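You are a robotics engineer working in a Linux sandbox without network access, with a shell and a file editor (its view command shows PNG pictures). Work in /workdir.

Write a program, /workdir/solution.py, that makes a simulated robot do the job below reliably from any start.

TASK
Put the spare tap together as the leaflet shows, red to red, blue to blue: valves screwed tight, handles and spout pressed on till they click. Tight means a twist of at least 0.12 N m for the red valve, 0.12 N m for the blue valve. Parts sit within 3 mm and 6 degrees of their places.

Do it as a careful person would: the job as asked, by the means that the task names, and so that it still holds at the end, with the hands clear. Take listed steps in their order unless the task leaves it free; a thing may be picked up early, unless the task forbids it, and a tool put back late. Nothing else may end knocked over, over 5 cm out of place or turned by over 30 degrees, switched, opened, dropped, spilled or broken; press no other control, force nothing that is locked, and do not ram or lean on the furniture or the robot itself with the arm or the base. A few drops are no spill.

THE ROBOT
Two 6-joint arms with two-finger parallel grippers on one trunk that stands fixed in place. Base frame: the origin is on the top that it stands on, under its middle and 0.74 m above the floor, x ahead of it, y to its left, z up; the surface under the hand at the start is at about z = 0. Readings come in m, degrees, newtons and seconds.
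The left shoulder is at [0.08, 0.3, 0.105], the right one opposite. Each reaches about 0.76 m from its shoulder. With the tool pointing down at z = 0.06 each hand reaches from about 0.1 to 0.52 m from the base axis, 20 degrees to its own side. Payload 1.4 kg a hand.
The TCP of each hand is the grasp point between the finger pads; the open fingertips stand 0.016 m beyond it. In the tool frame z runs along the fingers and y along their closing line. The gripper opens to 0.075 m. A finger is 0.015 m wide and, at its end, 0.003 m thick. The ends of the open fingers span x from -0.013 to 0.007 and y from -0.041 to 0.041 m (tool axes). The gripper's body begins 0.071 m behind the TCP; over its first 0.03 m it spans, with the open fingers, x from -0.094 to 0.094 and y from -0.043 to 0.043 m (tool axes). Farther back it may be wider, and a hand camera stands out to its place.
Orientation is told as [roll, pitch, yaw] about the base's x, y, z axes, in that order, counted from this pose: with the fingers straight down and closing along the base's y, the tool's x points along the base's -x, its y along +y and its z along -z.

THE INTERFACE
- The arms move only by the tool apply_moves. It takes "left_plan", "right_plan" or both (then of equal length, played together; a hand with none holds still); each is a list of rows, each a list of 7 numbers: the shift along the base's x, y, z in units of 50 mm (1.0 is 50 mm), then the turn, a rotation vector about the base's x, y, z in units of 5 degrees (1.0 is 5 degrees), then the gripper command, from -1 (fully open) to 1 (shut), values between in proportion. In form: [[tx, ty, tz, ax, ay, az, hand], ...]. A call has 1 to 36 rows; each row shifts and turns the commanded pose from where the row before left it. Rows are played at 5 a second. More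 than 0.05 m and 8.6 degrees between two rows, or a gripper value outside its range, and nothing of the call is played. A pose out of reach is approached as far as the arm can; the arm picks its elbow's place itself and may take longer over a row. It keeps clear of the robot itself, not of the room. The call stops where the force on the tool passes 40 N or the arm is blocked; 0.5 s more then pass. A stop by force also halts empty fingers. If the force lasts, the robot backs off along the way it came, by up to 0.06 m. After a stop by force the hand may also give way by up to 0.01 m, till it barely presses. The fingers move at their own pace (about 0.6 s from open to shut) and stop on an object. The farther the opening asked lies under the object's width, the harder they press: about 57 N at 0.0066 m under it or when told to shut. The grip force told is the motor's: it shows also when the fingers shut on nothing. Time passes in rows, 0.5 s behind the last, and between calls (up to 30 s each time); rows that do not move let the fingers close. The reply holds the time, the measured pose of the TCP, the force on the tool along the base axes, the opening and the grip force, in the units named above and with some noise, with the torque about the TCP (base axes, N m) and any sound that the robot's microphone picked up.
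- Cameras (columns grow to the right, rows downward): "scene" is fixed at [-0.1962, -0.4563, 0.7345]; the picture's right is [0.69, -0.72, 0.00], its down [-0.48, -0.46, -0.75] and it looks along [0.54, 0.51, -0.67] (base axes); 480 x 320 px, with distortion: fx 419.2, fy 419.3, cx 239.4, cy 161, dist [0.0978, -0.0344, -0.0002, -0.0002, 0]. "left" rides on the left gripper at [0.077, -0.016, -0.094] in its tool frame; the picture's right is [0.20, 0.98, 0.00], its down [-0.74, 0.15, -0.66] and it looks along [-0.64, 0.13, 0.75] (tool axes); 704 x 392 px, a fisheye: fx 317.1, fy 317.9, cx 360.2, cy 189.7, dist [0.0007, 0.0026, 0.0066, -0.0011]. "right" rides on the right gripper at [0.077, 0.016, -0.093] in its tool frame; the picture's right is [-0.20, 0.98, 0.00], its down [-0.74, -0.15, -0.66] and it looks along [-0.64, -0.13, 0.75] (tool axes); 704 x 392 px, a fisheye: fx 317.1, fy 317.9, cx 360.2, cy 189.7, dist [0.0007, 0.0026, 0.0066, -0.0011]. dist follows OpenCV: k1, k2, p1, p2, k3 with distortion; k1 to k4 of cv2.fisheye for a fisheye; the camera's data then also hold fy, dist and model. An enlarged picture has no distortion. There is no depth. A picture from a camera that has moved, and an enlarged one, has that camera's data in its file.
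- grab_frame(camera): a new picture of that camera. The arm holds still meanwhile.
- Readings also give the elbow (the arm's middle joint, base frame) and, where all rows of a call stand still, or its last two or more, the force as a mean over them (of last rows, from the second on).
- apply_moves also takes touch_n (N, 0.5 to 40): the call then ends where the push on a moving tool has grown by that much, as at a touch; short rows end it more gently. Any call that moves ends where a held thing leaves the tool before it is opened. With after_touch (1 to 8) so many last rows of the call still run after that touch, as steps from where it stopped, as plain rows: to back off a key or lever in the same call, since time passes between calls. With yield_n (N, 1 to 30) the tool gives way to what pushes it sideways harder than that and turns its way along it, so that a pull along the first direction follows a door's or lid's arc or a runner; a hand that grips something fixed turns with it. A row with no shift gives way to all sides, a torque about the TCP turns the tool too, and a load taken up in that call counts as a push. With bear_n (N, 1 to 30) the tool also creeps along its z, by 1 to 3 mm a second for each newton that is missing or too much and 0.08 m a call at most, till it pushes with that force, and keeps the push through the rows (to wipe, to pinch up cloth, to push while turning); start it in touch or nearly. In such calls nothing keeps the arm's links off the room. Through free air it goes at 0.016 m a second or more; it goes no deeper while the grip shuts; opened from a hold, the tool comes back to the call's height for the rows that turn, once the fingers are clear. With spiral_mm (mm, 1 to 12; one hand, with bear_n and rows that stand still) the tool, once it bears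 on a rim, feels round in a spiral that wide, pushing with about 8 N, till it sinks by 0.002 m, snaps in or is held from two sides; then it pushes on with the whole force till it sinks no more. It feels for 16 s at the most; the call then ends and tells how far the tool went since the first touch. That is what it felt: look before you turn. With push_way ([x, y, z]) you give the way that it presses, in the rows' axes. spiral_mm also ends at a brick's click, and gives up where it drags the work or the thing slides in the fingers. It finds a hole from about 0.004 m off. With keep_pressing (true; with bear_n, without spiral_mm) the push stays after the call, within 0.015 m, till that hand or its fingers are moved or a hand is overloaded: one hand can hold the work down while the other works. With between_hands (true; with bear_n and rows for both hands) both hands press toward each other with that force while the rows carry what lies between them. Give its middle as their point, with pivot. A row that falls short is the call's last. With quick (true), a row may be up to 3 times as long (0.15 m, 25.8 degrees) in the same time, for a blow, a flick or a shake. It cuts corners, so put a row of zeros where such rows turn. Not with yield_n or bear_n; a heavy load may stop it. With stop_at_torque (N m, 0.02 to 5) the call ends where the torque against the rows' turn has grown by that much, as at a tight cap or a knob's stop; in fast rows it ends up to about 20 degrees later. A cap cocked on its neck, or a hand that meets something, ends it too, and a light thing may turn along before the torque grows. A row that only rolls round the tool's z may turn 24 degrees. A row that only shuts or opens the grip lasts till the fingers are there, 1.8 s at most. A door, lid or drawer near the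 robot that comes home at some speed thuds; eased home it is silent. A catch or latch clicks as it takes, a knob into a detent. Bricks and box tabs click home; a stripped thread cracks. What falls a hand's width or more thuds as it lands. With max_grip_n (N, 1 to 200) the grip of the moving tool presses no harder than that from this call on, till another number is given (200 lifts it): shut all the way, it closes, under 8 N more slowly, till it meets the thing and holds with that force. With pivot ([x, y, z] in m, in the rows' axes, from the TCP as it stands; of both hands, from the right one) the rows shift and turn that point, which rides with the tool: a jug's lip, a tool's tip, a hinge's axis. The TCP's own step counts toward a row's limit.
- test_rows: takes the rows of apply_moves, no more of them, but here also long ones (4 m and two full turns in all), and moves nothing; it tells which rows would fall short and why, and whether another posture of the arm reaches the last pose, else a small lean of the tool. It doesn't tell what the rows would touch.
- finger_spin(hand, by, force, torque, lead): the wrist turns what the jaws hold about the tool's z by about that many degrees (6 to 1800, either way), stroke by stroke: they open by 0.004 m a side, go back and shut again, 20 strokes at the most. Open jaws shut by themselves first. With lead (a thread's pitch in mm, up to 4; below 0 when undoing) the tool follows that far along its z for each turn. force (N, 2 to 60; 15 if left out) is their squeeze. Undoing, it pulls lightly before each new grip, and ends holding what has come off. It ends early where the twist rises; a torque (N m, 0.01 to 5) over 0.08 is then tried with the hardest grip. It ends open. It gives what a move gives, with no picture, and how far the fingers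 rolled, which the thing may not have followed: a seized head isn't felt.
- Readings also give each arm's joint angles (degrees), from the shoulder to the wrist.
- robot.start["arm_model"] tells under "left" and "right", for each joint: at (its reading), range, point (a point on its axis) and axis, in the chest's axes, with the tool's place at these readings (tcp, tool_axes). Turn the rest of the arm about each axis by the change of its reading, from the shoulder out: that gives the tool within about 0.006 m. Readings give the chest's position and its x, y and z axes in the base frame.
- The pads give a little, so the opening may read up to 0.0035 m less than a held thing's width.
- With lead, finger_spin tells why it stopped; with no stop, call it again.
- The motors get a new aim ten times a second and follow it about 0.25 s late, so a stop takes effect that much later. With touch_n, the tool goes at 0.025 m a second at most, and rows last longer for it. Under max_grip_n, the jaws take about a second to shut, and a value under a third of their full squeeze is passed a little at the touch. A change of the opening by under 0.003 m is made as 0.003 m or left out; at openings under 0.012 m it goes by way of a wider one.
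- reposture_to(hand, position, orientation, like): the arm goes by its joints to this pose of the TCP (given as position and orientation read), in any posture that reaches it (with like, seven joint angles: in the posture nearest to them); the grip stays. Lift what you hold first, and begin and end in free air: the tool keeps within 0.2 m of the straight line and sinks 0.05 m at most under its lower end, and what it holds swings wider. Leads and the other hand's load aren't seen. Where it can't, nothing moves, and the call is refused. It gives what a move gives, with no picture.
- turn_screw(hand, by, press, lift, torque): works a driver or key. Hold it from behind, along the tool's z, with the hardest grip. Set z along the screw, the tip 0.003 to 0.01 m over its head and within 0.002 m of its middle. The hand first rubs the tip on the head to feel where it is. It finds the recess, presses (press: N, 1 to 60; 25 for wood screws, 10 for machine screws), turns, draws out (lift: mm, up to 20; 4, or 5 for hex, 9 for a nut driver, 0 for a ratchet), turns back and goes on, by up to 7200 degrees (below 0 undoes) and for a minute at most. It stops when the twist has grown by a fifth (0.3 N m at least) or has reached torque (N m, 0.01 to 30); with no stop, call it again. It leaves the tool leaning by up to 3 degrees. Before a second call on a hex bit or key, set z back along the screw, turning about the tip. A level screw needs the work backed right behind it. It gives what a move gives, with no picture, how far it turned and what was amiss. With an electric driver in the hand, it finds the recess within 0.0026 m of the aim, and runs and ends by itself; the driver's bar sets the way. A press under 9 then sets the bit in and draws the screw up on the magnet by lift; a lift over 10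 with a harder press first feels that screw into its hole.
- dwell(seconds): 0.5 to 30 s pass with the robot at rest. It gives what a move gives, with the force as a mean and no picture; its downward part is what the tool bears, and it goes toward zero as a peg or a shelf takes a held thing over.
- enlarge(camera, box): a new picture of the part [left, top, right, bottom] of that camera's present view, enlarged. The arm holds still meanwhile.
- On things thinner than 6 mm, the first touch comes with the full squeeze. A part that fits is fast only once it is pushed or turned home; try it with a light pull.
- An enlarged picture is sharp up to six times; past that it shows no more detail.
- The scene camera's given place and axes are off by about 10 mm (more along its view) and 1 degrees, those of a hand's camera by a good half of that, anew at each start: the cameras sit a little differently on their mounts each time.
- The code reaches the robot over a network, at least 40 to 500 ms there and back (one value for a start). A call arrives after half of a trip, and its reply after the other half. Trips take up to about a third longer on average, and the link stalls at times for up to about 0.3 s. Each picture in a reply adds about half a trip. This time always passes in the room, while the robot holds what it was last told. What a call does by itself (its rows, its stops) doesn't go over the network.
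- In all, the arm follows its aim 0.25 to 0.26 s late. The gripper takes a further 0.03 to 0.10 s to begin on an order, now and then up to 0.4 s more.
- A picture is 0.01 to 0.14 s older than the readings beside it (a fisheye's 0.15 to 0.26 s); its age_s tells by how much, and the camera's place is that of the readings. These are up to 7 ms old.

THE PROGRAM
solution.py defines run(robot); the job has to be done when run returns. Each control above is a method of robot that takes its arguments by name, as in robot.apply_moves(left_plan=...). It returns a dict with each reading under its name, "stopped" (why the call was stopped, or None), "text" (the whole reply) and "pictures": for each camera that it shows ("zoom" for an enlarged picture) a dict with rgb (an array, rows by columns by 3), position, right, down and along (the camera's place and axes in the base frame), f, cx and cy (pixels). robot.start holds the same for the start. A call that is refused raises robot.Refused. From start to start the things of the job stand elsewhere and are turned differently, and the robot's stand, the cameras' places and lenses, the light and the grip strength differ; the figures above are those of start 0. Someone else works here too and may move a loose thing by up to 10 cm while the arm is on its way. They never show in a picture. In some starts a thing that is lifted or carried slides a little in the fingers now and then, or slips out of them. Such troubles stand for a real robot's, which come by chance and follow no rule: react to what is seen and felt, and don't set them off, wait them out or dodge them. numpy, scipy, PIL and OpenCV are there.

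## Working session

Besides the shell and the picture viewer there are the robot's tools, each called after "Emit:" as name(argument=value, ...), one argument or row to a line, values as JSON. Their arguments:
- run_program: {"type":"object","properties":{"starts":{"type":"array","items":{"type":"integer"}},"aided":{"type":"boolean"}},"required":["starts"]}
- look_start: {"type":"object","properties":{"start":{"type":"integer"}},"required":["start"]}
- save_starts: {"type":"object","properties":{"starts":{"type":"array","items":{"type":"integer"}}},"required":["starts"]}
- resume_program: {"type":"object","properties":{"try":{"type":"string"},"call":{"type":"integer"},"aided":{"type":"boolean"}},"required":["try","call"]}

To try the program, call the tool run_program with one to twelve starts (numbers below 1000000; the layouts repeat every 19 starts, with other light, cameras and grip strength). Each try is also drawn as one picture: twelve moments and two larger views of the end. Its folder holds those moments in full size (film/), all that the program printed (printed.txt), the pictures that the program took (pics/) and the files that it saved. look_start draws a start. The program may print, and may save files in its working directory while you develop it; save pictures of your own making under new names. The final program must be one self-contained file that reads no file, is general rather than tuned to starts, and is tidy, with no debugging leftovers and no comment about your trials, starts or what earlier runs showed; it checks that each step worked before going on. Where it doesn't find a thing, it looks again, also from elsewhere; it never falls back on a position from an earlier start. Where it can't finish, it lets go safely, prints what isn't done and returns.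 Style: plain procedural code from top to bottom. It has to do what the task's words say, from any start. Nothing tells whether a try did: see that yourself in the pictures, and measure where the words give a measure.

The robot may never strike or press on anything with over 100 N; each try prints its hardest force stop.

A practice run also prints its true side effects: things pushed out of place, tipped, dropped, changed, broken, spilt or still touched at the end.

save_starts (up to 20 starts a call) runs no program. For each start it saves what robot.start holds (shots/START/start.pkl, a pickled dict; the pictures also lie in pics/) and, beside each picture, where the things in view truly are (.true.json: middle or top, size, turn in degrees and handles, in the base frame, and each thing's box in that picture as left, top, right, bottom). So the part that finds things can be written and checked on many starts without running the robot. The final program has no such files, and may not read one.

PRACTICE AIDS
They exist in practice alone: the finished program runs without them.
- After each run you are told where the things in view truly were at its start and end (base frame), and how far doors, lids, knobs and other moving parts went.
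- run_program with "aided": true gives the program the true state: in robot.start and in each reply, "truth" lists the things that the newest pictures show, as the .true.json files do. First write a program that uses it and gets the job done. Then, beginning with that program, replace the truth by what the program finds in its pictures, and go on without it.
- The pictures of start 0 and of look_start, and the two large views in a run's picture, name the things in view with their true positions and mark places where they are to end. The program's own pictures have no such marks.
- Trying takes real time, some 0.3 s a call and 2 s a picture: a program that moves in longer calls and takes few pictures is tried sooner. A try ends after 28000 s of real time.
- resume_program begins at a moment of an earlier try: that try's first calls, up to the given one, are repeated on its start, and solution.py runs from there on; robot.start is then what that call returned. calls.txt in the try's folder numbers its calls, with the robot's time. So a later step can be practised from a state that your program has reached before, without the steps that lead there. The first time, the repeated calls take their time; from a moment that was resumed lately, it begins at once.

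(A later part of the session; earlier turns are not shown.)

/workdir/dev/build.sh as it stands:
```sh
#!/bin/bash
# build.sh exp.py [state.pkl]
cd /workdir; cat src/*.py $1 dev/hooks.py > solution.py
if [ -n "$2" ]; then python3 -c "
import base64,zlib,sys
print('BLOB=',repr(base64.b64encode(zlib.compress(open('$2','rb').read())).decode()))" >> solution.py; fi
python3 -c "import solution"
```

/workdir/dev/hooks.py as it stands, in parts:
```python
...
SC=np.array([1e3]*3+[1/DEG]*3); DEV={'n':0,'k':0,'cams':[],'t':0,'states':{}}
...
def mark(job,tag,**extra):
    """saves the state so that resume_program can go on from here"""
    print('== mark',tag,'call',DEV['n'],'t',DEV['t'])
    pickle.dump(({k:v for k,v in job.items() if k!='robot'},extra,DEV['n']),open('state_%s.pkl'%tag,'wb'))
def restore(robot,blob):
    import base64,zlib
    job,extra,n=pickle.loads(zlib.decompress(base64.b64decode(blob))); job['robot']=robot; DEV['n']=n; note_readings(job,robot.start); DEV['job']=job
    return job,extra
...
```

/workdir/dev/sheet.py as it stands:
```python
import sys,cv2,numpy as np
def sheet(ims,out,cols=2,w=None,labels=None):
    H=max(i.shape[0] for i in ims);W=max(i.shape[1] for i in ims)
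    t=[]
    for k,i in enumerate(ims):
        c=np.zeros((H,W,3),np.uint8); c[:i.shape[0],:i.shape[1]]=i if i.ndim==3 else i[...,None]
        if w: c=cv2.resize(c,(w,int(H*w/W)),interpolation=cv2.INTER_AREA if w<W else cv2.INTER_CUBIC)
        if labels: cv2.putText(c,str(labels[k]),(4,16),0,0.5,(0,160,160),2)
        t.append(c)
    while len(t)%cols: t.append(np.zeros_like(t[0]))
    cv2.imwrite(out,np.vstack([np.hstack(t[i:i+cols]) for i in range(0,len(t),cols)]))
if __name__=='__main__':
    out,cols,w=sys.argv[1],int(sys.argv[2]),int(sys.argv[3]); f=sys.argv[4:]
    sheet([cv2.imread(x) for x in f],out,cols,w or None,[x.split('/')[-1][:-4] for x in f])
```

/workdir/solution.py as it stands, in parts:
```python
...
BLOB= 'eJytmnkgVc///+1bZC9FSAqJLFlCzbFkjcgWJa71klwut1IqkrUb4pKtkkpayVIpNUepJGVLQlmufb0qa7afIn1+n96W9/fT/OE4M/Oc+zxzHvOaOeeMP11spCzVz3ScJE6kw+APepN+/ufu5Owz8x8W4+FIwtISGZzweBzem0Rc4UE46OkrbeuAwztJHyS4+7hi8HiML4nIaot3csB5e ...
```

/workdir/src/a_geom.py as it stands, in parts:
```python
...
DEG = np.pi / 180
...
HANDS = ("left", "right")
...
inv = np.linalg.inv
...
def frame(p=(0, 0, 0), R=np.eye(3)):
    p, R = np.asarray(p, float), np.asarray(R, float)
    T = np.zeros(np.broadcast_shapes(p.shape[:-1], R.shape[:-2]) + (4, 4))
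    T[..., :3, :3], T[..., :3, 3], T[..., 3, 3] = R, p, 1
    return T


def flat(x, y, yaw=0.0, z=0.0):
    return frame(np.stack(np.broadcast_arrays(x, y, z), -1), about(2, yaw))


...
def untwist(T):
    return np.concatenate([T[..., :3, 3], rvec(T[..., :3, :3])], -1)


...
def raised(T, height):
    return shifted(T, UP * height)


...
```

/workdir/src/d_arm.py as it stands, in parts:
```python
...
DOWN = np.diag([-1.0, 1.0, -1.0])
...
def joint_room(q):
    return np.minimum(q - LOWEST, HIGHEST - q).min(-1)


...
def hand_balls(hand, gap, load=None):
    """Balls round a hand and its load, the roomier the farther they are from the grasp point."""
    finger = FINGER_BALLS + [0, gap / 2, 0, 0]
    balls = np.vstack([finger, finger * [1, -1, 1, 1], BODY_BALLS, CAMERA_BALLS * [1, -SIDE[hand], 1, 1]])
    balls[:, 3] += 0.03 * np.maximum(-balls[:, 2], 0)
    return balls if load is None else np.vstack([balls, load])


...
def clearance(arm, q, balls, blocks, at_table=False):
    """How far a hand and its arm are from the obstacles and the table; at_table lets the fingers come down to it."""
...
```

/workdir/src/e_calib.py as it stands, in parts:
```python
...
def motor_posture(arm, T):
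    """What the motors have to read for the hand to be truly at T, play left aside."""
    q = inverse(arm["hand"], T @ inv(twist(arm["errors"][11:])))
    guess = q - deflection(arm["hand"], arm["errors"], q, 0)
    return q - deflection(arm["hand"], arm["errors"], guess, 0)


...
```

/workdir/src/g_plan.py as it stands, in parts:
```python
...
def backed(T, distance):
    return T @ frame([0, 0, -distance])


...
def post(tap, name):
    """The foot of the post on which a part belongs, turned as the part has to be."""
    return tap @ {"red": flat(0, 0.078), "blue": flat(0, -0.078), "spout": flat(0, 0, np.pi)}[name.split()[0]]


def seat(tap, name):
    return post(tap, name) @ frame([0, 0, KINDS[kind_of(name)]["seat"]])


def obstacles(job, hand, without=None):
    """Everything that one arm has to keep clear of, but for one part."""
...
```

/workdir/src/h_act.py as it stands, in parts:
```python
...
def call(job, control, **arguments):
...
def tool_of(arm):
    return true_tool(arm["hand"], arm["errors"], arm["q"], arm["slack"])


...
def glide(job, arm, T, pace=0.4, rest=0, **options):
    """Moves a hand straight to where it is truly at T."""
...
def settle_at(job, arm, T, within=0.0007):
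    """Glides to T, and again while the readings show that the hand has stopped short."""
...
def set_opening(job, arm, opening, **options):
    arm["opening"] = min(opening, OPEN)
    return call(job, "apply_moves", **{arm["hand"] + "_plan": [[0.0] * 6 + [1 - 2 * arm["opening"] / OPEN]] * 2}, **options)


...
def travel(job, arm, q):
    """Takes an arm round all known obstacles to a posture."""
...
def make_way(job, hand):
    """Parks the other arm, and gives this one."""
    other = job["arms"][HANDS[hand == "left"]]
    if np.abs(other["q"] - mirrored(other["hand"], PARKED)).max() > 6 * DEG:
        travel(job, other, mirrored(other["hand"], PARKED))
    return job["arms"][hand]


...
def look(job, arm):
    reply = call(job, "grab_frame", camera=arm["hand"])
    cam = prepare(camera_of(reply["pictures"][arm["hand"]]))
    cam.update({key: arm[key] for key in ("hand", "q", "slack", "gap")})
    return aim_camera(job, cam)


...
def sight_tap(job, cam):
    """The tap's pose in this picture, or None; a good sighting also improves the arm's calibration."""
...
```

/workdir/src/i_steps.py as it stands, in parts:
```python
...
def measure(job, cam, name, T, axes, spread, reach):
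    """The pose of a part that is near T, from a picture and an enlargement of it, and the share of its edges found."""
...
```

```bash
cd /workdir/runs/013_start7 && head -32 printed.txt | cut -c1-260; ls pics; python3 ../../dev/sheet.py /workdir/v/s.png 2 0 d003* d006* pics/*zoom*.png
```

```text
down 2 part at [-0.1 -0.6 18.5  0.  -0.1  0. ] F [-0.4, 0.4, 0.1] M [-0.02, -0.02, 0.01] gap 0.0257 ["right joints allow a turn about the tool's z of: [220.0, -20.0]"]
down 4 part at [-0.2 -0.8 16.   0.  -0.1 -0.1] F [0.0, -2.4, -0.9] M [0.05, 0.03, 0.01] gap 0.0257 ["right joints allow a turn about the tool's z of: [220.0, -20.0]"]
down 6 part at [-0.3 -0.3 14.7  0.1 -0.1 -0.1] F [0.1, -0.3, -0.8] M [-0.02, -0.02, 0.0] gap 0.0257 ["right joints allow a turn about the tool's z of: [220.0, -20.0]"]
down 8 part at [-0.1 -0.5 11.8  0.1 -0.1 -0.1] F [-0.3, 0.9, -1.3] M [-0.01, 0.03, -0.02] gap 0.0257 ["right joints allow a turn about the tool's z of: [220.0, -20.0]"]
down 10 part at [-0.3 -0.2 11.   0.1 -0.1 -0.1] F [-0.1, -0.2, -0.4] M [0.02, 0.01, -0.04] gap 0.0257 ["right joints allow a turn about the tool's z of: [220.0, -20.0]"]
down 12 part at [ 0.2  0.3  8.5  0.2 -0.1 -0.1] F [-0.2, 0.7, -0.3] M [0.01, -0.04, 0.0] gap 0.0257 ["right joints allow a turn about the tool's z of: [220.0, -20.0]"]
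down 14 part at [-0.5 -0.   7.   0.2  0.  -0. ] F [0.4, 0.5, -0.9] M [0.02, 0.03, -0.01] gap 0.0257 ["right joints allow a turn about the tool's z of: [220.0, -20.0]"]
down 16 part at [ 0.1 -0.1  5.2  0.1  0.  -0.1] F [-0.4, -0.1, 1.0] M [0.08, 0.03, -0.06] gap 0.0257 ["right joints allow a turn about the tool's z of: [220.0, -20.0]"]
down 18 part at [ 0.6 -0.3  5.   0.2 -0.3 -0.1] F [-1.3, 1.4, 2.6] M [0.0, 0.16, -0.02] gap 0.0257 ["right joints allow a turn about the tool's z of: [220.0, -20.0]"]
   d001 fit tap q=0.74 n=653 moved [ 0.2 -0.1 -0.2 -0.   0.2 -0.1]
   d002 fit valve q=0.76 n=132 moved [-1.1  2.9 -0.2 -0.   0.7 29.1]
   d003 fit valve q=-1.00 n=637 moved [ 0.5  0.2  0.3 -0.2 -0.4 -0. ]
   #70 dwell {'seconds': 0.5} -> None | F [-0.7, 0.5, 2.1] | 
seen part at [ 0.2  0.4  5.   0.6 -0.7  0.2] F [-0.7, 0.5, 2.1] M [0.0, 0.12, -0.03] gap 0.0257 []
== mark in call 70 t 96.4
[ 80.86  32.59  92.68  55.41 -55.7  -89.52]
   #72 apply_moves {'pivot': [0.006, -0.001, -0.009], 'bear_n': 4, 'push_way': [0, 0, -1]} -> None | F [-2.1, 1.1, 2.4] | right joints allow a turn about the tool's z of: [30.0, -50.0]
turn part at [  0.4   0.7   3.8   0.1  -1.9 -14.4] F [-2.1, 1.1, 2.4] M [0.05, 0.15, -0.03] gap 0.0257 ["right joints allow a turn about the tool's z of: [30.0, -50.0]"]
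[ 80.19  48.49  67.37  84.8  -53.75 -65.67]
   #73 apply_moves {'pivot': [0.006, -0.003, -0.008], 'bear_n': 4, 'push_way': [0, 0, -1]} -> None | F [-3.5, -1.3, 2.6] | right hand out of reach, approached as far as the arm can: row 1 (row 1: joint 4 at its end (1 is at the shoulder); short by 0.0 m and 2.
turn part at [  0.8   0.8   3.5   0.   -2.  -16.4] F [-3.5, -1.3, 2.6] M [0.02, 0.14, 0.02] gap 0.0257 ['right hand out of reach, approached as far as the arm can: row 1 (row 1: joint 4 at its end (1 is at the shoulder); short by 0.0 m and 2.0 degrees)', "righ
[ 79.94  50.86  63.44  88.64 -53.19 -62.87]
   #74 apply_moves {'pivot': [0.006, -0.004, -0.007], 'bear_n': 4, 'push_way': [0, 0, -1]} -> None | F [-3.7, -0.1, 2.0] | right hand out of reach, approached as far as the arm can: row 1 (row 1: joint 4 at its end (1 is at the shoulder); short by 0.001 m and 
turn part at [  1.1   0.6   3.3  -0.   -2.3 -16.3] F [-3.7, -0.1, 2.0] M [0.0, 0.17, 0.02] gap 0.0257 ['right hand out of reach, approached as far as the arm can: row 1 (row 1: joint 4 at its end (1 is at the shoulder); short by 0.001 m and 5.0 degrees)', "rig
[ 79.99  50.74  63.9   88.34 -53.51 -62.91]
   #75 apply_moves {'pivot': [0.006, -0.004, -0.007], 'bear_n': 4, 'push_way': [0, 0, -1]} -> None | F [-5.1, 0.4, 2.9] | right hand out of reach, approached as far as the arm can: row 1 (row 1: joint 4 at its end (1 is at the shoulder); short by 0.001 m and 5
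turn part at [  1.4   0.7   3.4   0.   -2.2 -16.3] F [-5.1, 0.4, 2.9] M [-0.05, 0.12, 0.04] gap 0.0257 ['right hand out of reach, approached as far as the arm can: row 1 (row 1: joint 4 at its end (1 is at the shoulder); short by 0.001 m and 5.0 degrees)', "ri
[ 79.92  50.66  63.91  88.22 -53.46 -63.05]
   d004 fit tap q=0.75 n=635 moved [ 1.1 -0.4 -1.5 -0.4  0.2  0.1]
   d005 fit valve q=0.72 n=130 moved [-1.8  2.7  0.1 -0.2 -0.2 30.1]
   d006 fit valve q=-1.00 n=633 moved [ 0.7  0.3  0.2  0.6 -1.1 -1.1]
   #78 dwell {'seconds': 0.5} -> None | F [-4.2, 1.6, 3.7] | 
082_right.json
082_right.png
083_zoom.json
083_zoom.png
085_zoom.json
085_zoom.png
091_right.json
091_right.png
092_zoom.json
092_zoom.png
094_zoom.json
094_zoom.png
```

View /workdir/v/s.png

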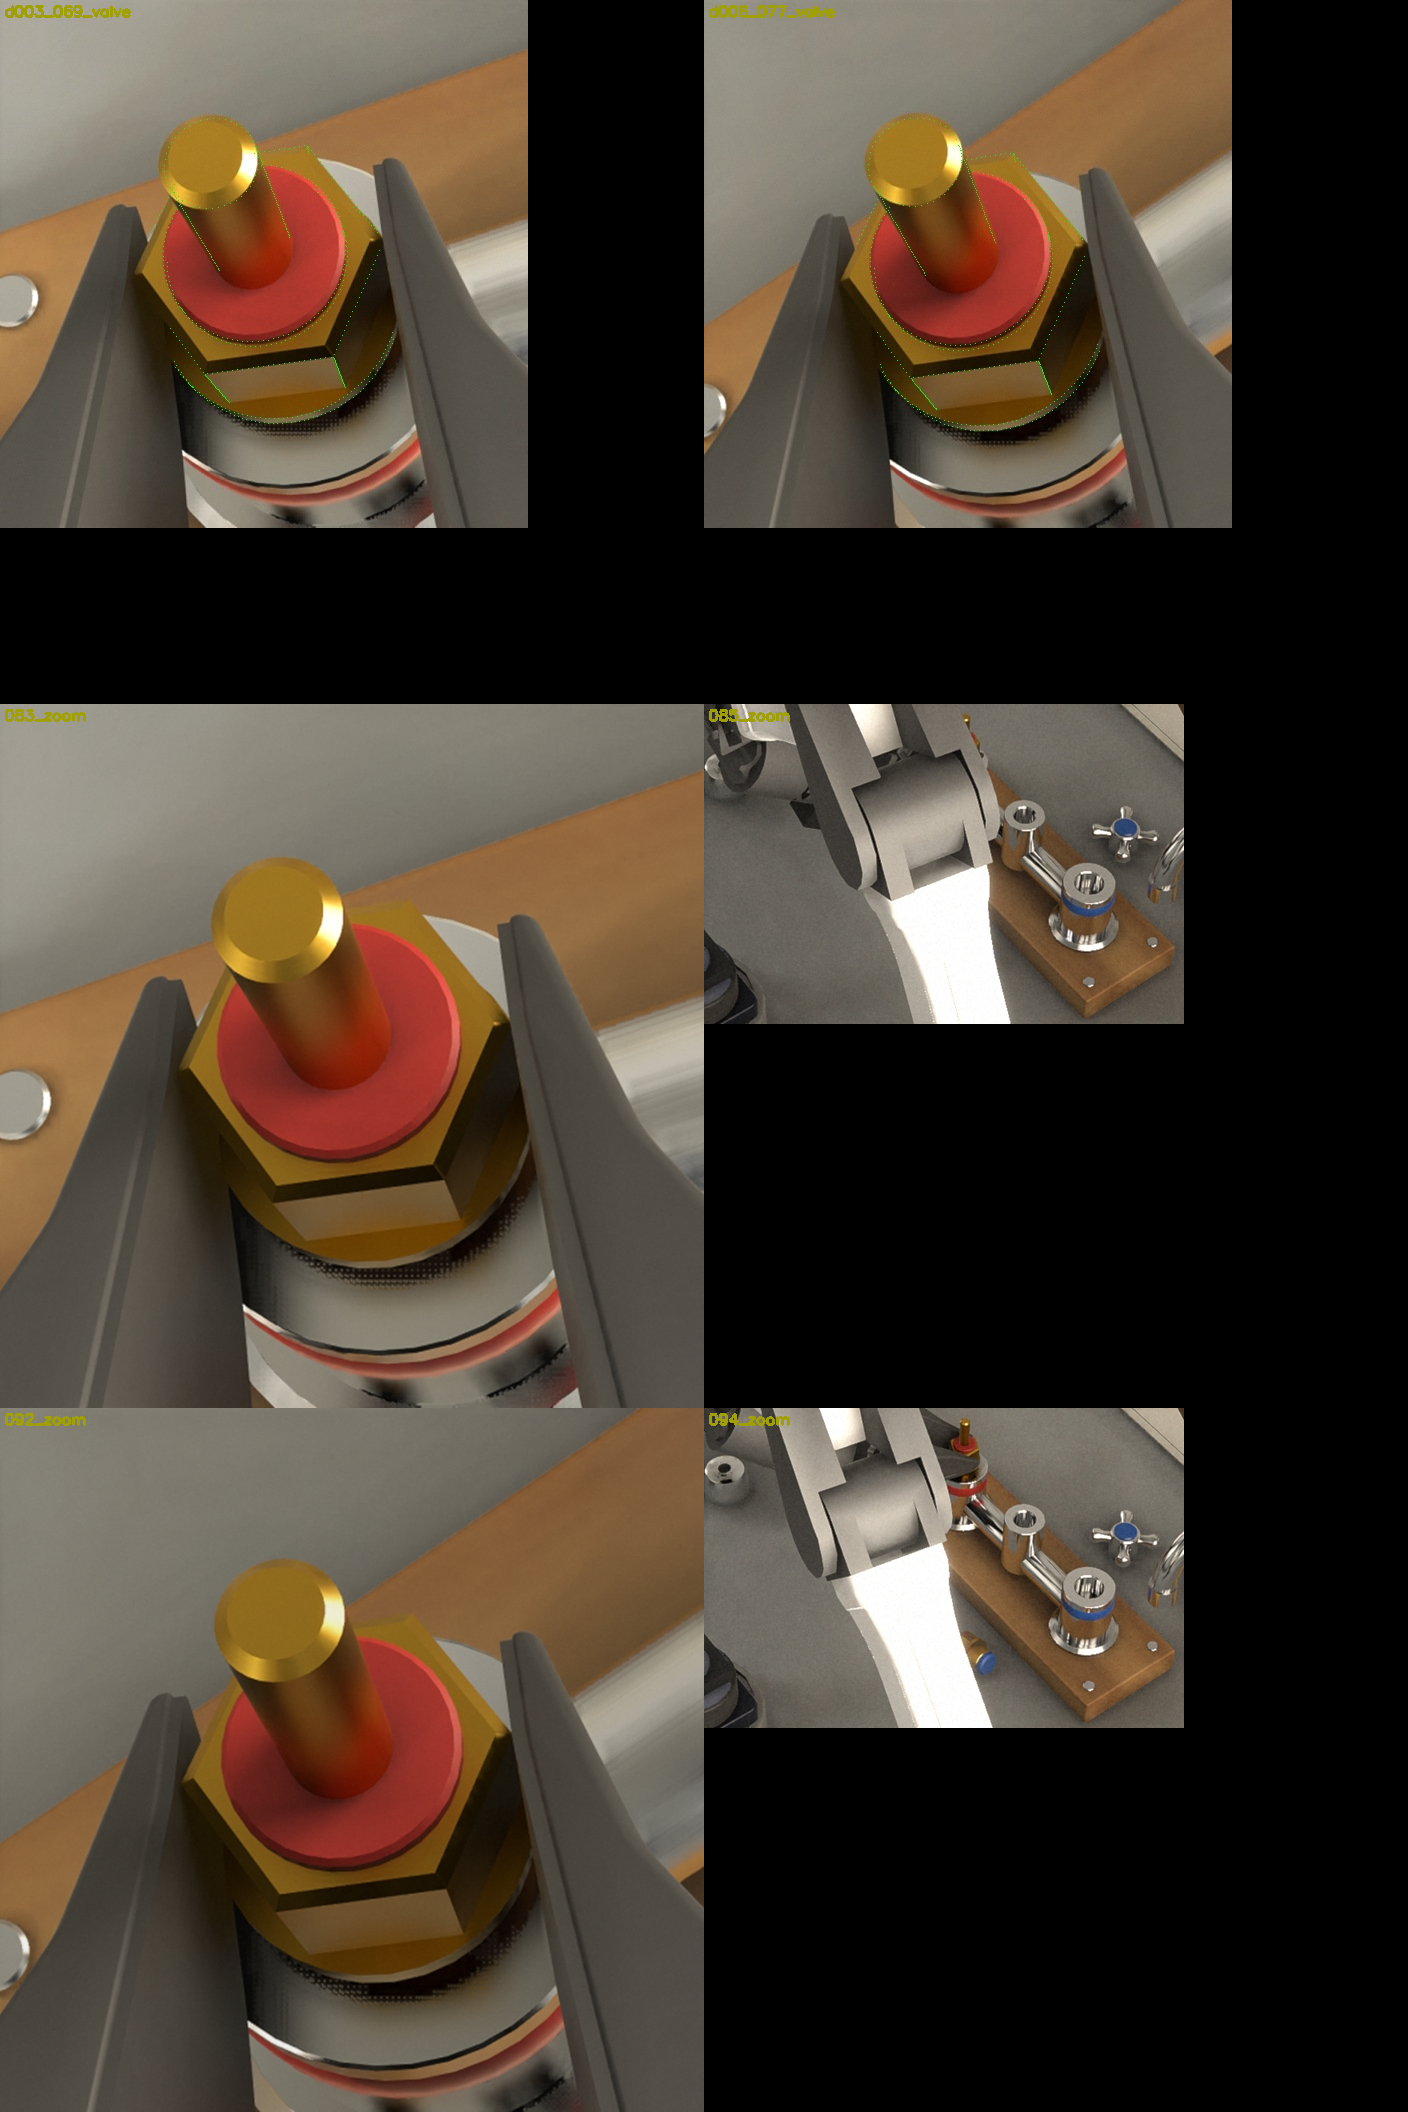

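```bash
cd /workdir
cat > dev/exp4.py <<'E'


def where(job,arm,place,tag):
    r=DEV['last']; h=arm['hand']
    print(tag,'tool at',(untwist(inv(place)@tool_of(arm)@frame(R=DOWN))*SC).round(1),'F',r[h+'_wrist_force'],'M',r[h+'_torque'],'gap',arm['gap'],'q',arm['q']/DEG)
def run(robot):
    job,x=restore(robot,BLOB); place=x['place']; arm=job['arms'][x['plan']['hand']]; h=arm['hand']; name='red valve'
    job['parts'][name]=raised(x['plan']['end'],.0055); arm['load']=None
    set_opening(job,arm,.042); glide(job,arm,backed(tool_of(arm),.035),.3,1)
    best=[]
    for h in HANDS:
        a=job['arms'][h]; rolls=np.arange(0,360,10)*DEG
        tools=post(job['tap'],name)@flat(0,0,rolls,.0579+.0055+.0385)@frame(R=DOWN)
        q=motor_posture(a,tools); blocks=obstacles(job,h,name)[:-5]
        print(h,'room',(joint_room(q)/DEG).round()); print('clear',(clearance(a,q,hand_balls(h,.03),blocks)*1e3).round()); print('J6',(q[:,5]/DEG).round())
        ok=(joint_room(q)>0); k=np.argmin(np.abs(q[:,5])+10*~ok); best.append((ok.sum(),h,tools[k]))
    _,h,tool=max(best,key=lambda b:b[0]); arm=make_way(job,h); set_opening(job,arm,.05)
    pre=tool@frame([-.03,0,-.008]); print(motor_posture(arm,pre)/DEG)
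    travel(job,arm,motor_posture(arm,pre))
    offset=inv(job['tap'])@tool
    for k in range(2):
        cam=look(job,arm); tap=sight_tap(job,cam); settle_at(job,arm,tap@offset)
    place=post(tap,name); where(job,arm,place,'before'); look(job,arm); mark(job,'spin',hand=h,place=place)
    for k in range(6):
        r=call(job,'finger_spin',hand=h,by=360,force=15,torque=.25,lead=1.5); print(r['text']); where(job,arm,place,'after')
        cam=look(job,arm); tap=sight_tap(job,cam); T=job['parts'][name]
        T,q=measure(job,cam,name,T,T,(3,3,3,1,1,12),16); print('valve',untwist(inv(post(tap,name))@T)*SC,[t for t in DEV['truth'] if t['name']==name])
E
dev/build.sh dev/exp4.py runs/013_start7/state_in.pkl; tail -30 runs/013_start7/calls.txt | head -18
```

```text
50 76.2 s enlarge
51 77.4 s apply_moves
52 78.4 s apply_moves
53 79.4 s apply_moves
54 80.3 s apply_moves
55 80.4 s grab_frame
56 81.3 s enlarge
57 82.6 s apply_moves
58 83.6 s apply_moves
59 84.7 s apply_moves
60 85.9 s apply_moves
61 87.0 s apply_moves
62 88.2 s apply_moves
63 89.3 s apply_moves
64 90.5 s apply_moves
65 91.6 s apply_moves
66 92.8 s apply_moves
67 93.9 s apply_moves
```

Emit:
resume_program(
  try="013_start7",
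  call=70,
  aided=true,
)

```text
start 7: the program ran to its end; ended at 307 s after 32 calls; force stops 0; side effects: none; picture: runs/014_start7/film.png
truly, at the start (base frame, m): valve shroud middle [0.154, 0.21, 0.014], turned -95.0 degrees; valve shroud middle [0.222, 0.313, 0.014], turned 171.0 degrees; red valve middle [0.229, -0.169, 0.013], turned -93.0 degrees; red cross handle middle [0.564, 0.314, 0.014], turned 150.0 degrees; blue valve middle [0.209, -0.047, 0.011], turned 172.0 degrees; blue cross handle middle [0.383, -0.042, 0.014], turned 135.0 degrees; swan spout middle [0.368, -0.153, 0.089], turned -97.0 degrees; valve holder middle [0.415, -0.23, 0.014], turned -93.0 degrees; filter spout middle [0.387, 0.448, 0.085], turned -30.0 degrees; spout holder middle [0.36, 0.48, 0.013], turned -90.0 degrees; hose connector middle [0.32, 0.48, 0.036], turned -90.0 degrees; flow knob middle [0.23, 0.48, 0.011], turned -90.0 degrees; filter housing middle [0.425, 0.585, 0.051], turned -90.0 degrees; filter housing middle [0.33, 0.585, 0.051], turned -90.0 degrees; tap leaflet middle [0.583, -0.019, 0.133], turned -92.0 degrees; filter housing middle [0.235, 0.585, 0.051], turned -90.0 degrees
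truly, at the end (base frame, m): valve shroud middle [0.154, 0.21, 0.014], turned -95.0 degrees; valve shroud middle [0.222, 0.313, 0.014], turned 171.0 degrees; red valve middle [0.29, 0.058, 0.091], turned 169.0 degrees; red cross handle middle [0.564, 0.314, 0.014], turned 150.0 degrees; blue valve middle [0.209, -0.047, 0.011], turned 172.0 degrees; blue cross handle middle [0.383, -0.042, 0.014], turned 135.0 degrees; swan spout middle [0.368, -0.153, 0.089], turned -97.0 degrees; tap leaflet middle [0.583, -0.019, 0.133], turned -92.0 degrees; valve holder middle [0.415, -0.23, 0.014], turned -93.0 degrees; filter spout middle [0.387, 0.448, 0.085], turned -30.0 degrees; hose connector middle [0.32, 0.48, 0.036], turned -90.0 degrees; spout holder middle [0.36, 0.48, 0.013], turned -90.0 degrees
 angles: [-57.8, -37.8, 0.0, 102.9, 81.9, 66.4, 111.1]
right_elbow: [-0.0157, -0.18, 0.314]
chest position: [0.0, 0.0, 0.105]
chest axes: [[1.0, 0.0, 0.0], [0.0, 1.0, 0.0], [0.0, 0.0, 1.0]]
fingers rolled: 62.0
strokes: 4
stopped: the twist at the wrist rose to the torque asked for
after tool at [  1.2  -3.4 102.7   0.9  -0.3 -25.4] F [0.4, -0.5, 0.9] M [0.03, -0.05, 0.01] gap 0.0347 q [-45.15  20.67  83.45  71.32  -1.08 -20.41]
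   d015 fit tap q=0.74 n=811 moved [-1.6 -1.5 -0.5 -0.1  0.3 -0.3]
   d016 fit valve q=0.73 n=192 moved [-1.9 -0.9 -4.8  0.1  0.8 29. ]
   d017 fit valve q=-1.00 n=593 moved [ 0.7  0.3  0.2  0.2 -0.1 -0.2]
valve [-1.18  0.6  59.34  0.18  0.41 -9.82] [{'name': 'red valve', 'centre': [0.29, 0.058, 0.091], 'size': [0.027, 0.027, 0.062], 'yaw': 169.0, 'tilt': 0, 'foot_top_z': [0.06, 0.122]}]
   #100 finger_spin {'hand': 'left', 'by': 360, 'force': 15, 'torque': 0.25, 'lead': 1.5} -> the twist at the wrist rose to the torque asked for | F [0.1, -0.4, 0.4] | fingers rolled: 35.0 strokes: 2 stopped: the twist at the wrist rose to the torque asked for
time: 305.7
left_position: [0.2878, 0.0454, 0.105]
left_orientation: [-3.1, -2.2, -10.8]
left_wrist_force: [0.1, -0.4, 0.4]
left_mean force: [0.61, -0.57, 0.58]
left_torque: [0.0, 0.04, 0.02]
left_finger_gap: 0.0374
left_gripper_force: 0.2
left_joint angles: [43.5, 20.1, 0.0, 85.1, 71.3, 88.6, 32.7]
left_elbow: [0.14, 0.2239, 0.3529]
right_position: [0.2456, -0.3991, 0.304]
right_orientation: [26.8, 30.7, -154.4]
right_wrist_force: [-0.4, -0.2, 0.5]
right_mean force: [0.07, -0.03, 0.02]
right_torque: [0.01, -0.01, 0.01]
right_finger_gap: 0.0417
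right_gripper_force: 0.1
right_joint angles: [-57.8, -37.8, 0.0, 102.9, 81.9, 66.4, 111.1]
right_elbow: [-0.0157, -0.18, 0.314]
chest position: [0.0, 0.0, 0.105]
chest axes: [[1.0, 0.0, 0.0], [0.0, 1.0, 0.0], [0.0, 0.0, 1.0]]
fingers rolled: 35.0
strokes: 2
stopped: the twist at the wrist rose to the torque asked for
after tool at [ -0.8  -1.7 100.    1.2   0.8 -11.4] F [0.1, -0.4, 0.4] M [0.0, 0.04, 0.02] gap 0.0374 q [-43.53  19.97  85.25  71.26  -1.42 -32.72]
   d018 fit tap q=0.74 n=827 moved [-0.9 -0.6 -0.7  0.1  0.4 -0.1]
   d019 fit valve q=0.73 n=193 moved [-1.5 -0.6 -5.2 -0.2  0.9 29.3]
   d020 fit valve q=-1.00 n=594 moved [ 0.3  0.4  0.2  0.3  0.1 -0.7]
valve [ -1.35   0.29  58.82  -0.14   0.71 -10.03] [{'name': 'red valve', 'centre': [0.29, 0.058, 0.091], 'size': [0.027, 0.027, 0.062], 'yaw': 169.0, 'tilt': 0, 'foot_top_z': [0.06, 0.122]}]
```

```bash
cd /workdir/runs/014_start7 && grep -v -E '^(left_|right_|chest|time|fingers rolled|strokes|stopped)' printed.txt | cut -c1-240 | grep -v 'fit '; grep finger_spin calls.txt
```

```text
left room [ 18.  18.  19.  19.  20.  20.  15.   5.  -6. -17. -28. -39. -51. -62. -54. -43. -31. -20.  -9.   2.  12.  19.  18.  18.  18.  17.  17.  16.  16.  16.  16.  16.  16.  16.  17.  17.]
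clear [11. 11. 11. 11. 11. 11. 11. 11. 11. 11. 11. 11. 11. 11. 11. 11. 11. 11. 11. 11. 11. 11. 11. 11. 11. 11. 11. 11. 11. 11. 11. 11. 11. 11. 11. 11.]
J6 [ -43.  -52.  -61.  -71.  -81.  -91. -101. -111. -122. -133. -144. -155. -167. -178.  170.  159.  147.  136.  125.  114.  104.   94.   84.   74.   65.   55.   46.   37.   28.   19.   10.    2.   -7.
  -16.  -25.  -34.]
right room [  3.   2.   0.  -1.  -2.  -3.  -3.  -3.  -3.  -2.  -1.   0.   2.   3.   5.   6.   7.   8.  -3. -13. -24. -35. -46. -57. -60. -49. -38. -27. -16.  -6.   5.  10.   9.   7.   6.   5.]
clear [11. 11. 11. 11. 11. 11. 11. 11. 11. 11. 11. 11. 11. 11. 11. 11. 11. 11. 11. 11. 11. 11. 11. 11. 11. 11. 11. 11. 11. 11. 11. 11. 11. 11. 11. 11.]
J6 [  51.   42.   33.   23.   14.    5.   -4.  -13.  -22.  -31.  -41.  -50.  -59.  -69.  -78.  -88.  -98. -108. -119. -129. -140. -151. -162. -173.  176.  165.  154.  143.  132.  122.  111.  101.   90.
   80.   71.   61.]
[-48.05  27.38  72.36  75.9   -1.03   1.51]
before tool at [  0.2   0.3 102.1  -0.1   0.2 -50. ] F [-0.7, 0.6, -0.6] M [0.0, 0.01, 0.03] gap 0.05 q [-47.31  20.85  83.48  71.26  -2.37   2.19]
== mark spin call 84 t 126.0
   #85 finger_spin {'hand': 'left', 'by': 360, 'force': 15, 'torque': 0.25, 'lead': 1.5} -> None | F [0.9, -0.2, 1.1] | fingers rolled: 360.0 strokes: 4
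after tool at [  0.6   0.8 102.8  -0.1   0.4 -49.2] F [0.9, -0.2, 1.1] M [0.01, -0.02, -0.03] gap 0.0378 q [-47.07  20.89  83.28  71.5   -2.42   1.63]
valve [  0.95  -0.38  62.3   -0.74  -0.82 -10.19] [{'name': 'red valve', 'centre': [0.29, 0.058, 0.095], 'size': [0.027, 0.027, 0.062], 'yaw': -169.0, 'tilt': 0, 'foot_top_z': [0.064, 0.126]}]
   #88 finger_spin {'hand': 'left', 'by': 360, 'force': 15, 'torque': 0.25, 'lead': 1.5} -> None | F [-0.7, -0.8, -0.6] | fingers rolled: 360.0 strokes: 4
after tool at [  0.2   0.9 101.5  -0.8  -0.2 -48.8] F [-0.7, -0.8, -0.6] M [0.01, 0.04, 0.01] gap 0.0348 q [-46.94  20.13  84.46  70.37  -2.72   1.36]
valve [ -1.63   1.45  60.56   0.46   1.42 -10.26] [{'name': 'red valve', 'centre': [0.29, 0.058, 0.093], 'size': [0.027, 0.027, 0.062], 'yaw': -169.0, 'tilt': 0, 'foot_top_z': [0.062, 0.124]}]
   #91 finger_spin {'hand': 'left', 'by': 360, 'force': 15, 'torque': 0.25, 'lead': 1.5} -> None | F [-1.1, 0.3, -0.1] | fingers rolled: 360.0 strokes: 4
after tool at [  0.3   0.1 103.6  -1.5  -0.9 -48. ] F [-1.1, 0.3, -0.1] M [0.0, 0.02, 0.03] gap 0.0347 q [-46.77  19.38  84.83  69.83  -2.97   0.63]
valve [  0.84  -0.37  58.84  -0.8   -1.17 -10.11] [{'name': 'red valve', 'centre': [0.29, 0.058, 0.091], 'size': [0.027, 0.027, 0.062], 'yaw': -168.0, 'tilt': 0, 'foot_top_z': [0.06, 0.122]}]
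   #94 finger_spin {'hand': 'left', 'by': 360, 'force': 15, 'torque': 0.25, 'lead': 1.5} -> the twist at the wrist rose to the torque asked for | F [0.9, -0.9, 0.5] | fingers rolled: 82.0 strokes: 5 stopped: the twist at the wrist rose to t
after tool at [ -2.5  -3.1 101.3  -0.6   2.2  46. ] F [0.9, -0.9, 0.5] M [0.03, 0.02, 0.02] gap 0.0345 q [-39.23  10.49  97.46  67.28  -3.36 -85.9 ]
valve [ 0.09  0.65 59.43  1.7  -1.03 -9.88] [{'name': 'red valve', 'centre': [0.29, 0.058, 0.091], 'size': [0.027, 0.027, 0.062], 'yaw': 169.0, 'tilt': 0, 'foot_top_z': [0.06, 0.122]}]
   #97 finger_spin {'hand': 'left', 'by': 360, 'force': 15, 'torque': 0.25, 'lead': 1.5} -> the twist at the wrist rose to the torque asked for | F [0.4, -0.5, 0.9] | fingers rolled: 62.0 strokes: 4 stopped: the twist at the wrist rose to t
after tool at [  1.2  -3.4 102.7   0.9  -0.3 -25.4] F [0.4, -0.5, 0.9] M [0.03, -0.05, 0.01] gap 0.0347 q [-45.15  20.67  83.45  71.32  -1.08 -20.41]
valve [-1.18  0.6  59.34  0.18  0.41 -9.82] [{'name': 'red valve', 'centre': [0.29, 0.058, 0.091], 'size': [0.027, 0.027, 0.062], 'yaw': 169.0, 'tilt': 0, 'foot_top_z': [0.06, 0.122]}]
   #100 finger_spin {'hand': 'left', 'by': 360, 'force': 15, 'torque': 0.25, 'lead': 1.5} -> the twist at the wrist rose to the torque asked for | F [0.1, -0.4, 0.4] | fingers rolled: 35.0 strokes: 2 stopped: the twist at the wrist rose to 
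after tool at [ -0.8  -1.7 100.    1.2   0.8 -11.4] F [0.1, -0.4, 0.4] M [0.0, 0.04, 0.02] gap 0.0374 q [-43.53  19.97  85.25  71.26  -1.42 -32.72]
valve [ -1.35   0.29  58.82  -0.14   0.71 -10.03] [{'name': 'red valve', 'centre': [0.29, 0.058, 0.091], 'size': [0.027, 0.027, 0.062], 'yaw': 169.0, 'tilt': 0, 'foot_top_z': [0.06, 0.122]}]
85 157.0 s finger_spin
88 188.4 s finger_spin
91 219.5 s finger_spin
94 261.2 s finger_spin
97 287.6 s finger_spin
100 305.7 s finger_spin
```

View /workdir/runs/014_start7/film.png

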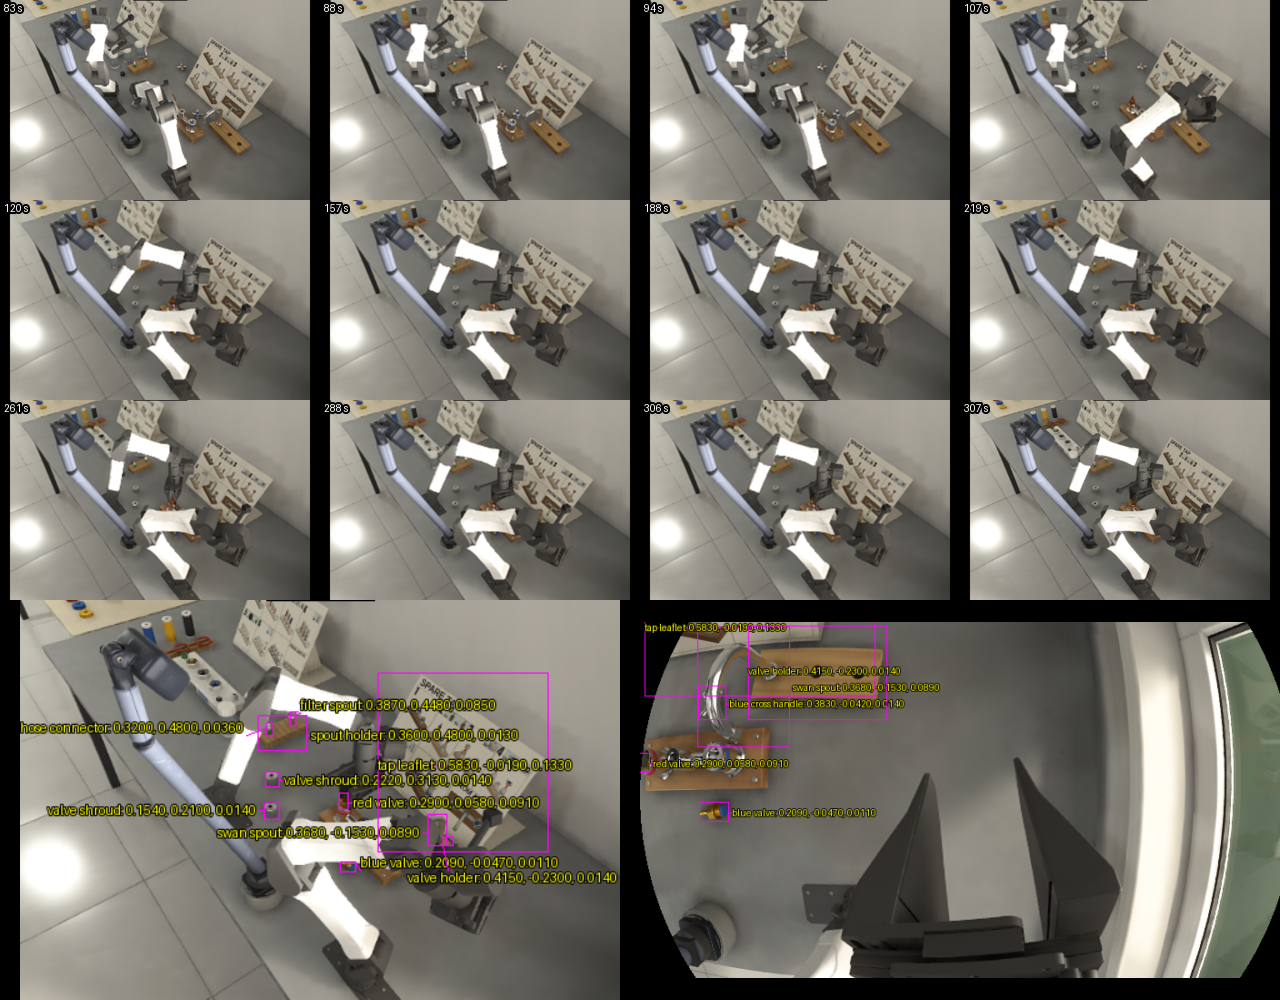

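```bash
cd /workdir && cat > dev/exp5.py <<'E'


def where(job,arm,place,tag):
    r=DEV['last']; h=arm['hand']
    print(tag,'tool at',(untwist(inv(place)@tool_of(arm)@frame(R=DOWN))*SC).round(1),'F',r[h+'_wrist_force'],'M',r[h+'_torque'],'gap',arm['gap'],r[h+'_gripper_force'],[l for l in r['text'].split('\n') if not l.startswith(('left_','right_','chest','time','left joints'))])
def run(robot):
    job,x=restore(robot,BLOB); place=x['place']; h=x['hand']; arm=job['arms'][h]; name='red valve'
    def tool(yaw,z=.0975): return place@flat(0,0,yaw*DEG,z)@frame(R=DOWN)
    def yaw(): 
        look(job,arm); return [t['yaw'] for t in DEV['truth'] if t['name']==name]
    arm['opening']=.04
    settle_at(job,arm,tool(20)); where(job,arm,place,'open'); print(yaw())
    set_opening(job,arm,0,max_grip_n=15); where(job,arm,place,'shut'); print(yaw())
    glide(job,arm,tool(-100),1.0,stop_at_torque=.12); where(job,arm,place,'stroke'); print(yaw())
    set_opening(job,arm,.04); where(job,arm,place,'open')
    settle_at(job,arm,tool(-10)); where(job,arm,place,'open'); print(yaw())
    set_opening(job,arm,0,max_grip_n=200); where(job,arm,place,'shut'); print(yaw())
    for k in range(12):
        call(job,'apply_moves',**{h+'_plan':[[0,0,0,0,0,-.4,1],[0]*6+[1],[0]*6+[1]]}); where(job,arm,place,'turn %d'%(2*k+2))
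        if k%3==2: print(yaw())
E
dev/build.sh dev/exp5.py runs/014_start7/state_spin.pkl
```

```text
(no output)
```

Emit:
resume_program(
  try="014_start7",
  call=91,
  aided=true,
)

```text
start 7: the program ran to its end; ended at 251 s after 32 calls; force stops 0; side effects: mixer valve hot is still touched; picture: runs/015_start7/film.png
truly, at the start (base frame, m): valve shroud middle [0.154, 0.21, 0.014], turned -95.0 degrees; valve shroud middle [0.222, 0.313, 0.014], turned 171.0 degrees; red valve middle [0.229, -0.169, 0.013], turned -93.0 degrees; red cross handle middle [0.564, 0.314, 0.014], turned 150.0 degrees; blue valve middle [0.209, -0.047, 0.011], turned 172.0 degrees; blue cross handle middle [0.383, -0.042, 0.014], turned 135.0 degrees; swan spout middle [0.368, -0.153, 0.089], turned -97.0 degrees; valve holder middle [0.415, -0.23, 0.014], turned -93.0 degrees; filter spout middle [0.387, 0.448, 0.085], turned -30.0 degrees; spout holder middle [0.36, 0.48, 0.013], turned -90.0 degrees; hose connector middle [0.32, 0.48, 0.036], turned -90.0 degrees; flow knob middle [0.23, 0.48, 0.011], turned -90.0 degrees; filter housing middle [0.425, 0.585, 0.051], turned -90.0 degrees; filter housing middle [0.33, 0.585, 0.051], turned -90.0 degrees; tap leaflet middle [0.583, -0.019, 0.133], turned -92.0 degrees; filter housing middle [0.235, 0.585, 0.051], turned -90.0 degrees
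truly, at the end (base frame, m): valve shroud middle [0.154, 0.21, 0.014], turned -95.0 degrees; valve shroud middle [0.222, 0.313, 0.014], turned 171.0 degrees; red valve middle [0.29, 0.058, 0.091], turned 169.0 degrees; red cross handle middle [0.564, 0.314, 0.014], turned 150.0 degrees; blue valve middle [0.209, -0.047, 0.011], turned 172.0 degrees; blue cross handle middle [0.383, -0.042, 0.014], turned 135.0 degrees; swan spout middle [0.368, -0.153, 0.089], turned -97.0 degrees; tap leaflet middle [0.583, -0.019, 0.133], turned -92.0 degrees; valve holder middle [0.415, -0.23, 0.014], turned -93.0 degrees; filter spout middle [0.387, 0.448, 0.085], turned -30.0 degrees; hose connector middle [0.32, 0.48, 0.036], turned -90.0 degrees; spout holder middle [0.36, 0.48, 0.013], turned -90.0 degrees
19.8] F [-0.4, -0.6, 0.1] M [0.03, -0.01, -0.02] gap 0.0397 0.2 []
[-168.0]
shut tool at [ 1.2 -1.  97.6  0.  -0.1 20.3] F [0.3, 0.1, 0.9] M [0.06, 0.03, -0.07] gap 0.0226 14.1 []
[-168.0]
   #91 apply_moves {'stop_at_torque': 0.12} -> stopped in row 4 (left hand): the torque grew by the amount asked; the commanded pose is now the measured one | F [-0.1, -1.6, 2.0] | left joints allow a turn about the tool's z of: [170.0, -70.0] stopped in row 4 (left hand): the torque grew by the amount asked; the commanded pose is now the measured one
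stroke tool at [ 2.3 -1.4 97.7  0.2 -0.5  1.1] F [-0.1, -1.6, 2.0] M [0.04, -0.02, -0.12] gap 0.0217 9.3 ['stopped in row 4 (left hand): the torque grew by the amount asked; the commanded pose is now the measured one']
[180.0]
open tool at [ 1.1 -0.8 97.2 -0.1 -0.3  1.3] F [0.0, -0.6, 1.0] M [0.01, 0.0, -0.06] gap 0.0396 0.0 []
open tool at [ -0.    0.4  98.    0.2   0.2 -10. ] F [-0.4, -0.1, -1.0] M [0.04, 0.02, -0.01] gap 0.0396 0.1 []
[180.0]
shut tool at [ 0.9 -2.2 98.3 -0.2 -0.2 -9.6] F [0.8, -0.8, 1.5] M [0.21, -0.04, 0.12] gap 0.0212 55.7 []
[173.0]
turn 2 tool at [  0.8  -2.   98.1  -0.1   0.1 -10.4] F [-0.5, -0.9, -0.9] M [0.17, -0.17, 0.24] gap 0.0212 56.1 []
turn 4 tool at [  0.8  -2.2  98.2  -0.1   0.1 -12.4] F [1.6, -2.0, 2.8] M [0.39, 0.03, 0.25] gap 0.0212 56.3 []
turn 6 tool at [  0.8  -2.4  98.3  -0.1   0.1 -13.9] F [1.2, -3.0, 2.9] M [0.4, -0.06, 0.48] gap 0.0212 55.6 []
[169.0]
turn 8 tool at [  0.8  -2.8  98.6   0.    0.5 -14.3] F [1.4, -2.4, 2.2] M [0.34, -0.03, 0.54] gap 0.0212 56.1 []
turn 10 tool at [  0.6  -3.1  98.6   0.1   0.5 -15.3] F [3.3, -1.7, 2.9] M [0.3, 0.23, 0.73] gap 0.0213 56.1 []
turn 12 tool at [  0.6  -3.1  98.5  -0.    0.5 -16.7] F [1.0, 0.8, -1.3] M [0.27, 0.14, 0.73] gap 0.0215 56.2 []
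[169.0]
turn 14 tool at [  1.1  -3.   98.4  -0.    0.6 -19.2] F [-2.0, -1.2, 0.1] M [0.31, -0.08, 0.74] gap 0.0218 56.4 []
turn 16 tool at [  1.3  -3.1  98.5  -0.4   0.4 -21.4] F [3.0, -2.0, 3.5] M [0.38, 0.08, 0.65] gap 0.0221 55.5 []
turn 18 tool at [  1.3  -3.   98.5  -0.5   0.6 -23.6] F [0.0, -2.5, 1.1] M [0.39, 0.01, 0.64] gap 0.0224 56.3 []
[169.0]
turn 20 tool at [  1.7  -3.1  98.5  -0.5   0.7 -25.9] F [-2.1, -1.5, -0.8] M [0.38, -0.09, 0.55] gap 0.0226 56.4 []
turn 22 tool at [  2.   -3.2  98.4  -0.5   0.8 -28.1] F [-1.8, -1.1, -0.1] M [0.36, -0.17, 0.52] gap 0.0227 55.8 []
turn 24 tool at [  2.1  -3.5  98.4  -0.6   0.7 -30.3] F [0.8, -2.0, 0.6] M [0.4, -0.02, 0.5] gap 0.0229 56.1 []
[169.0]
```

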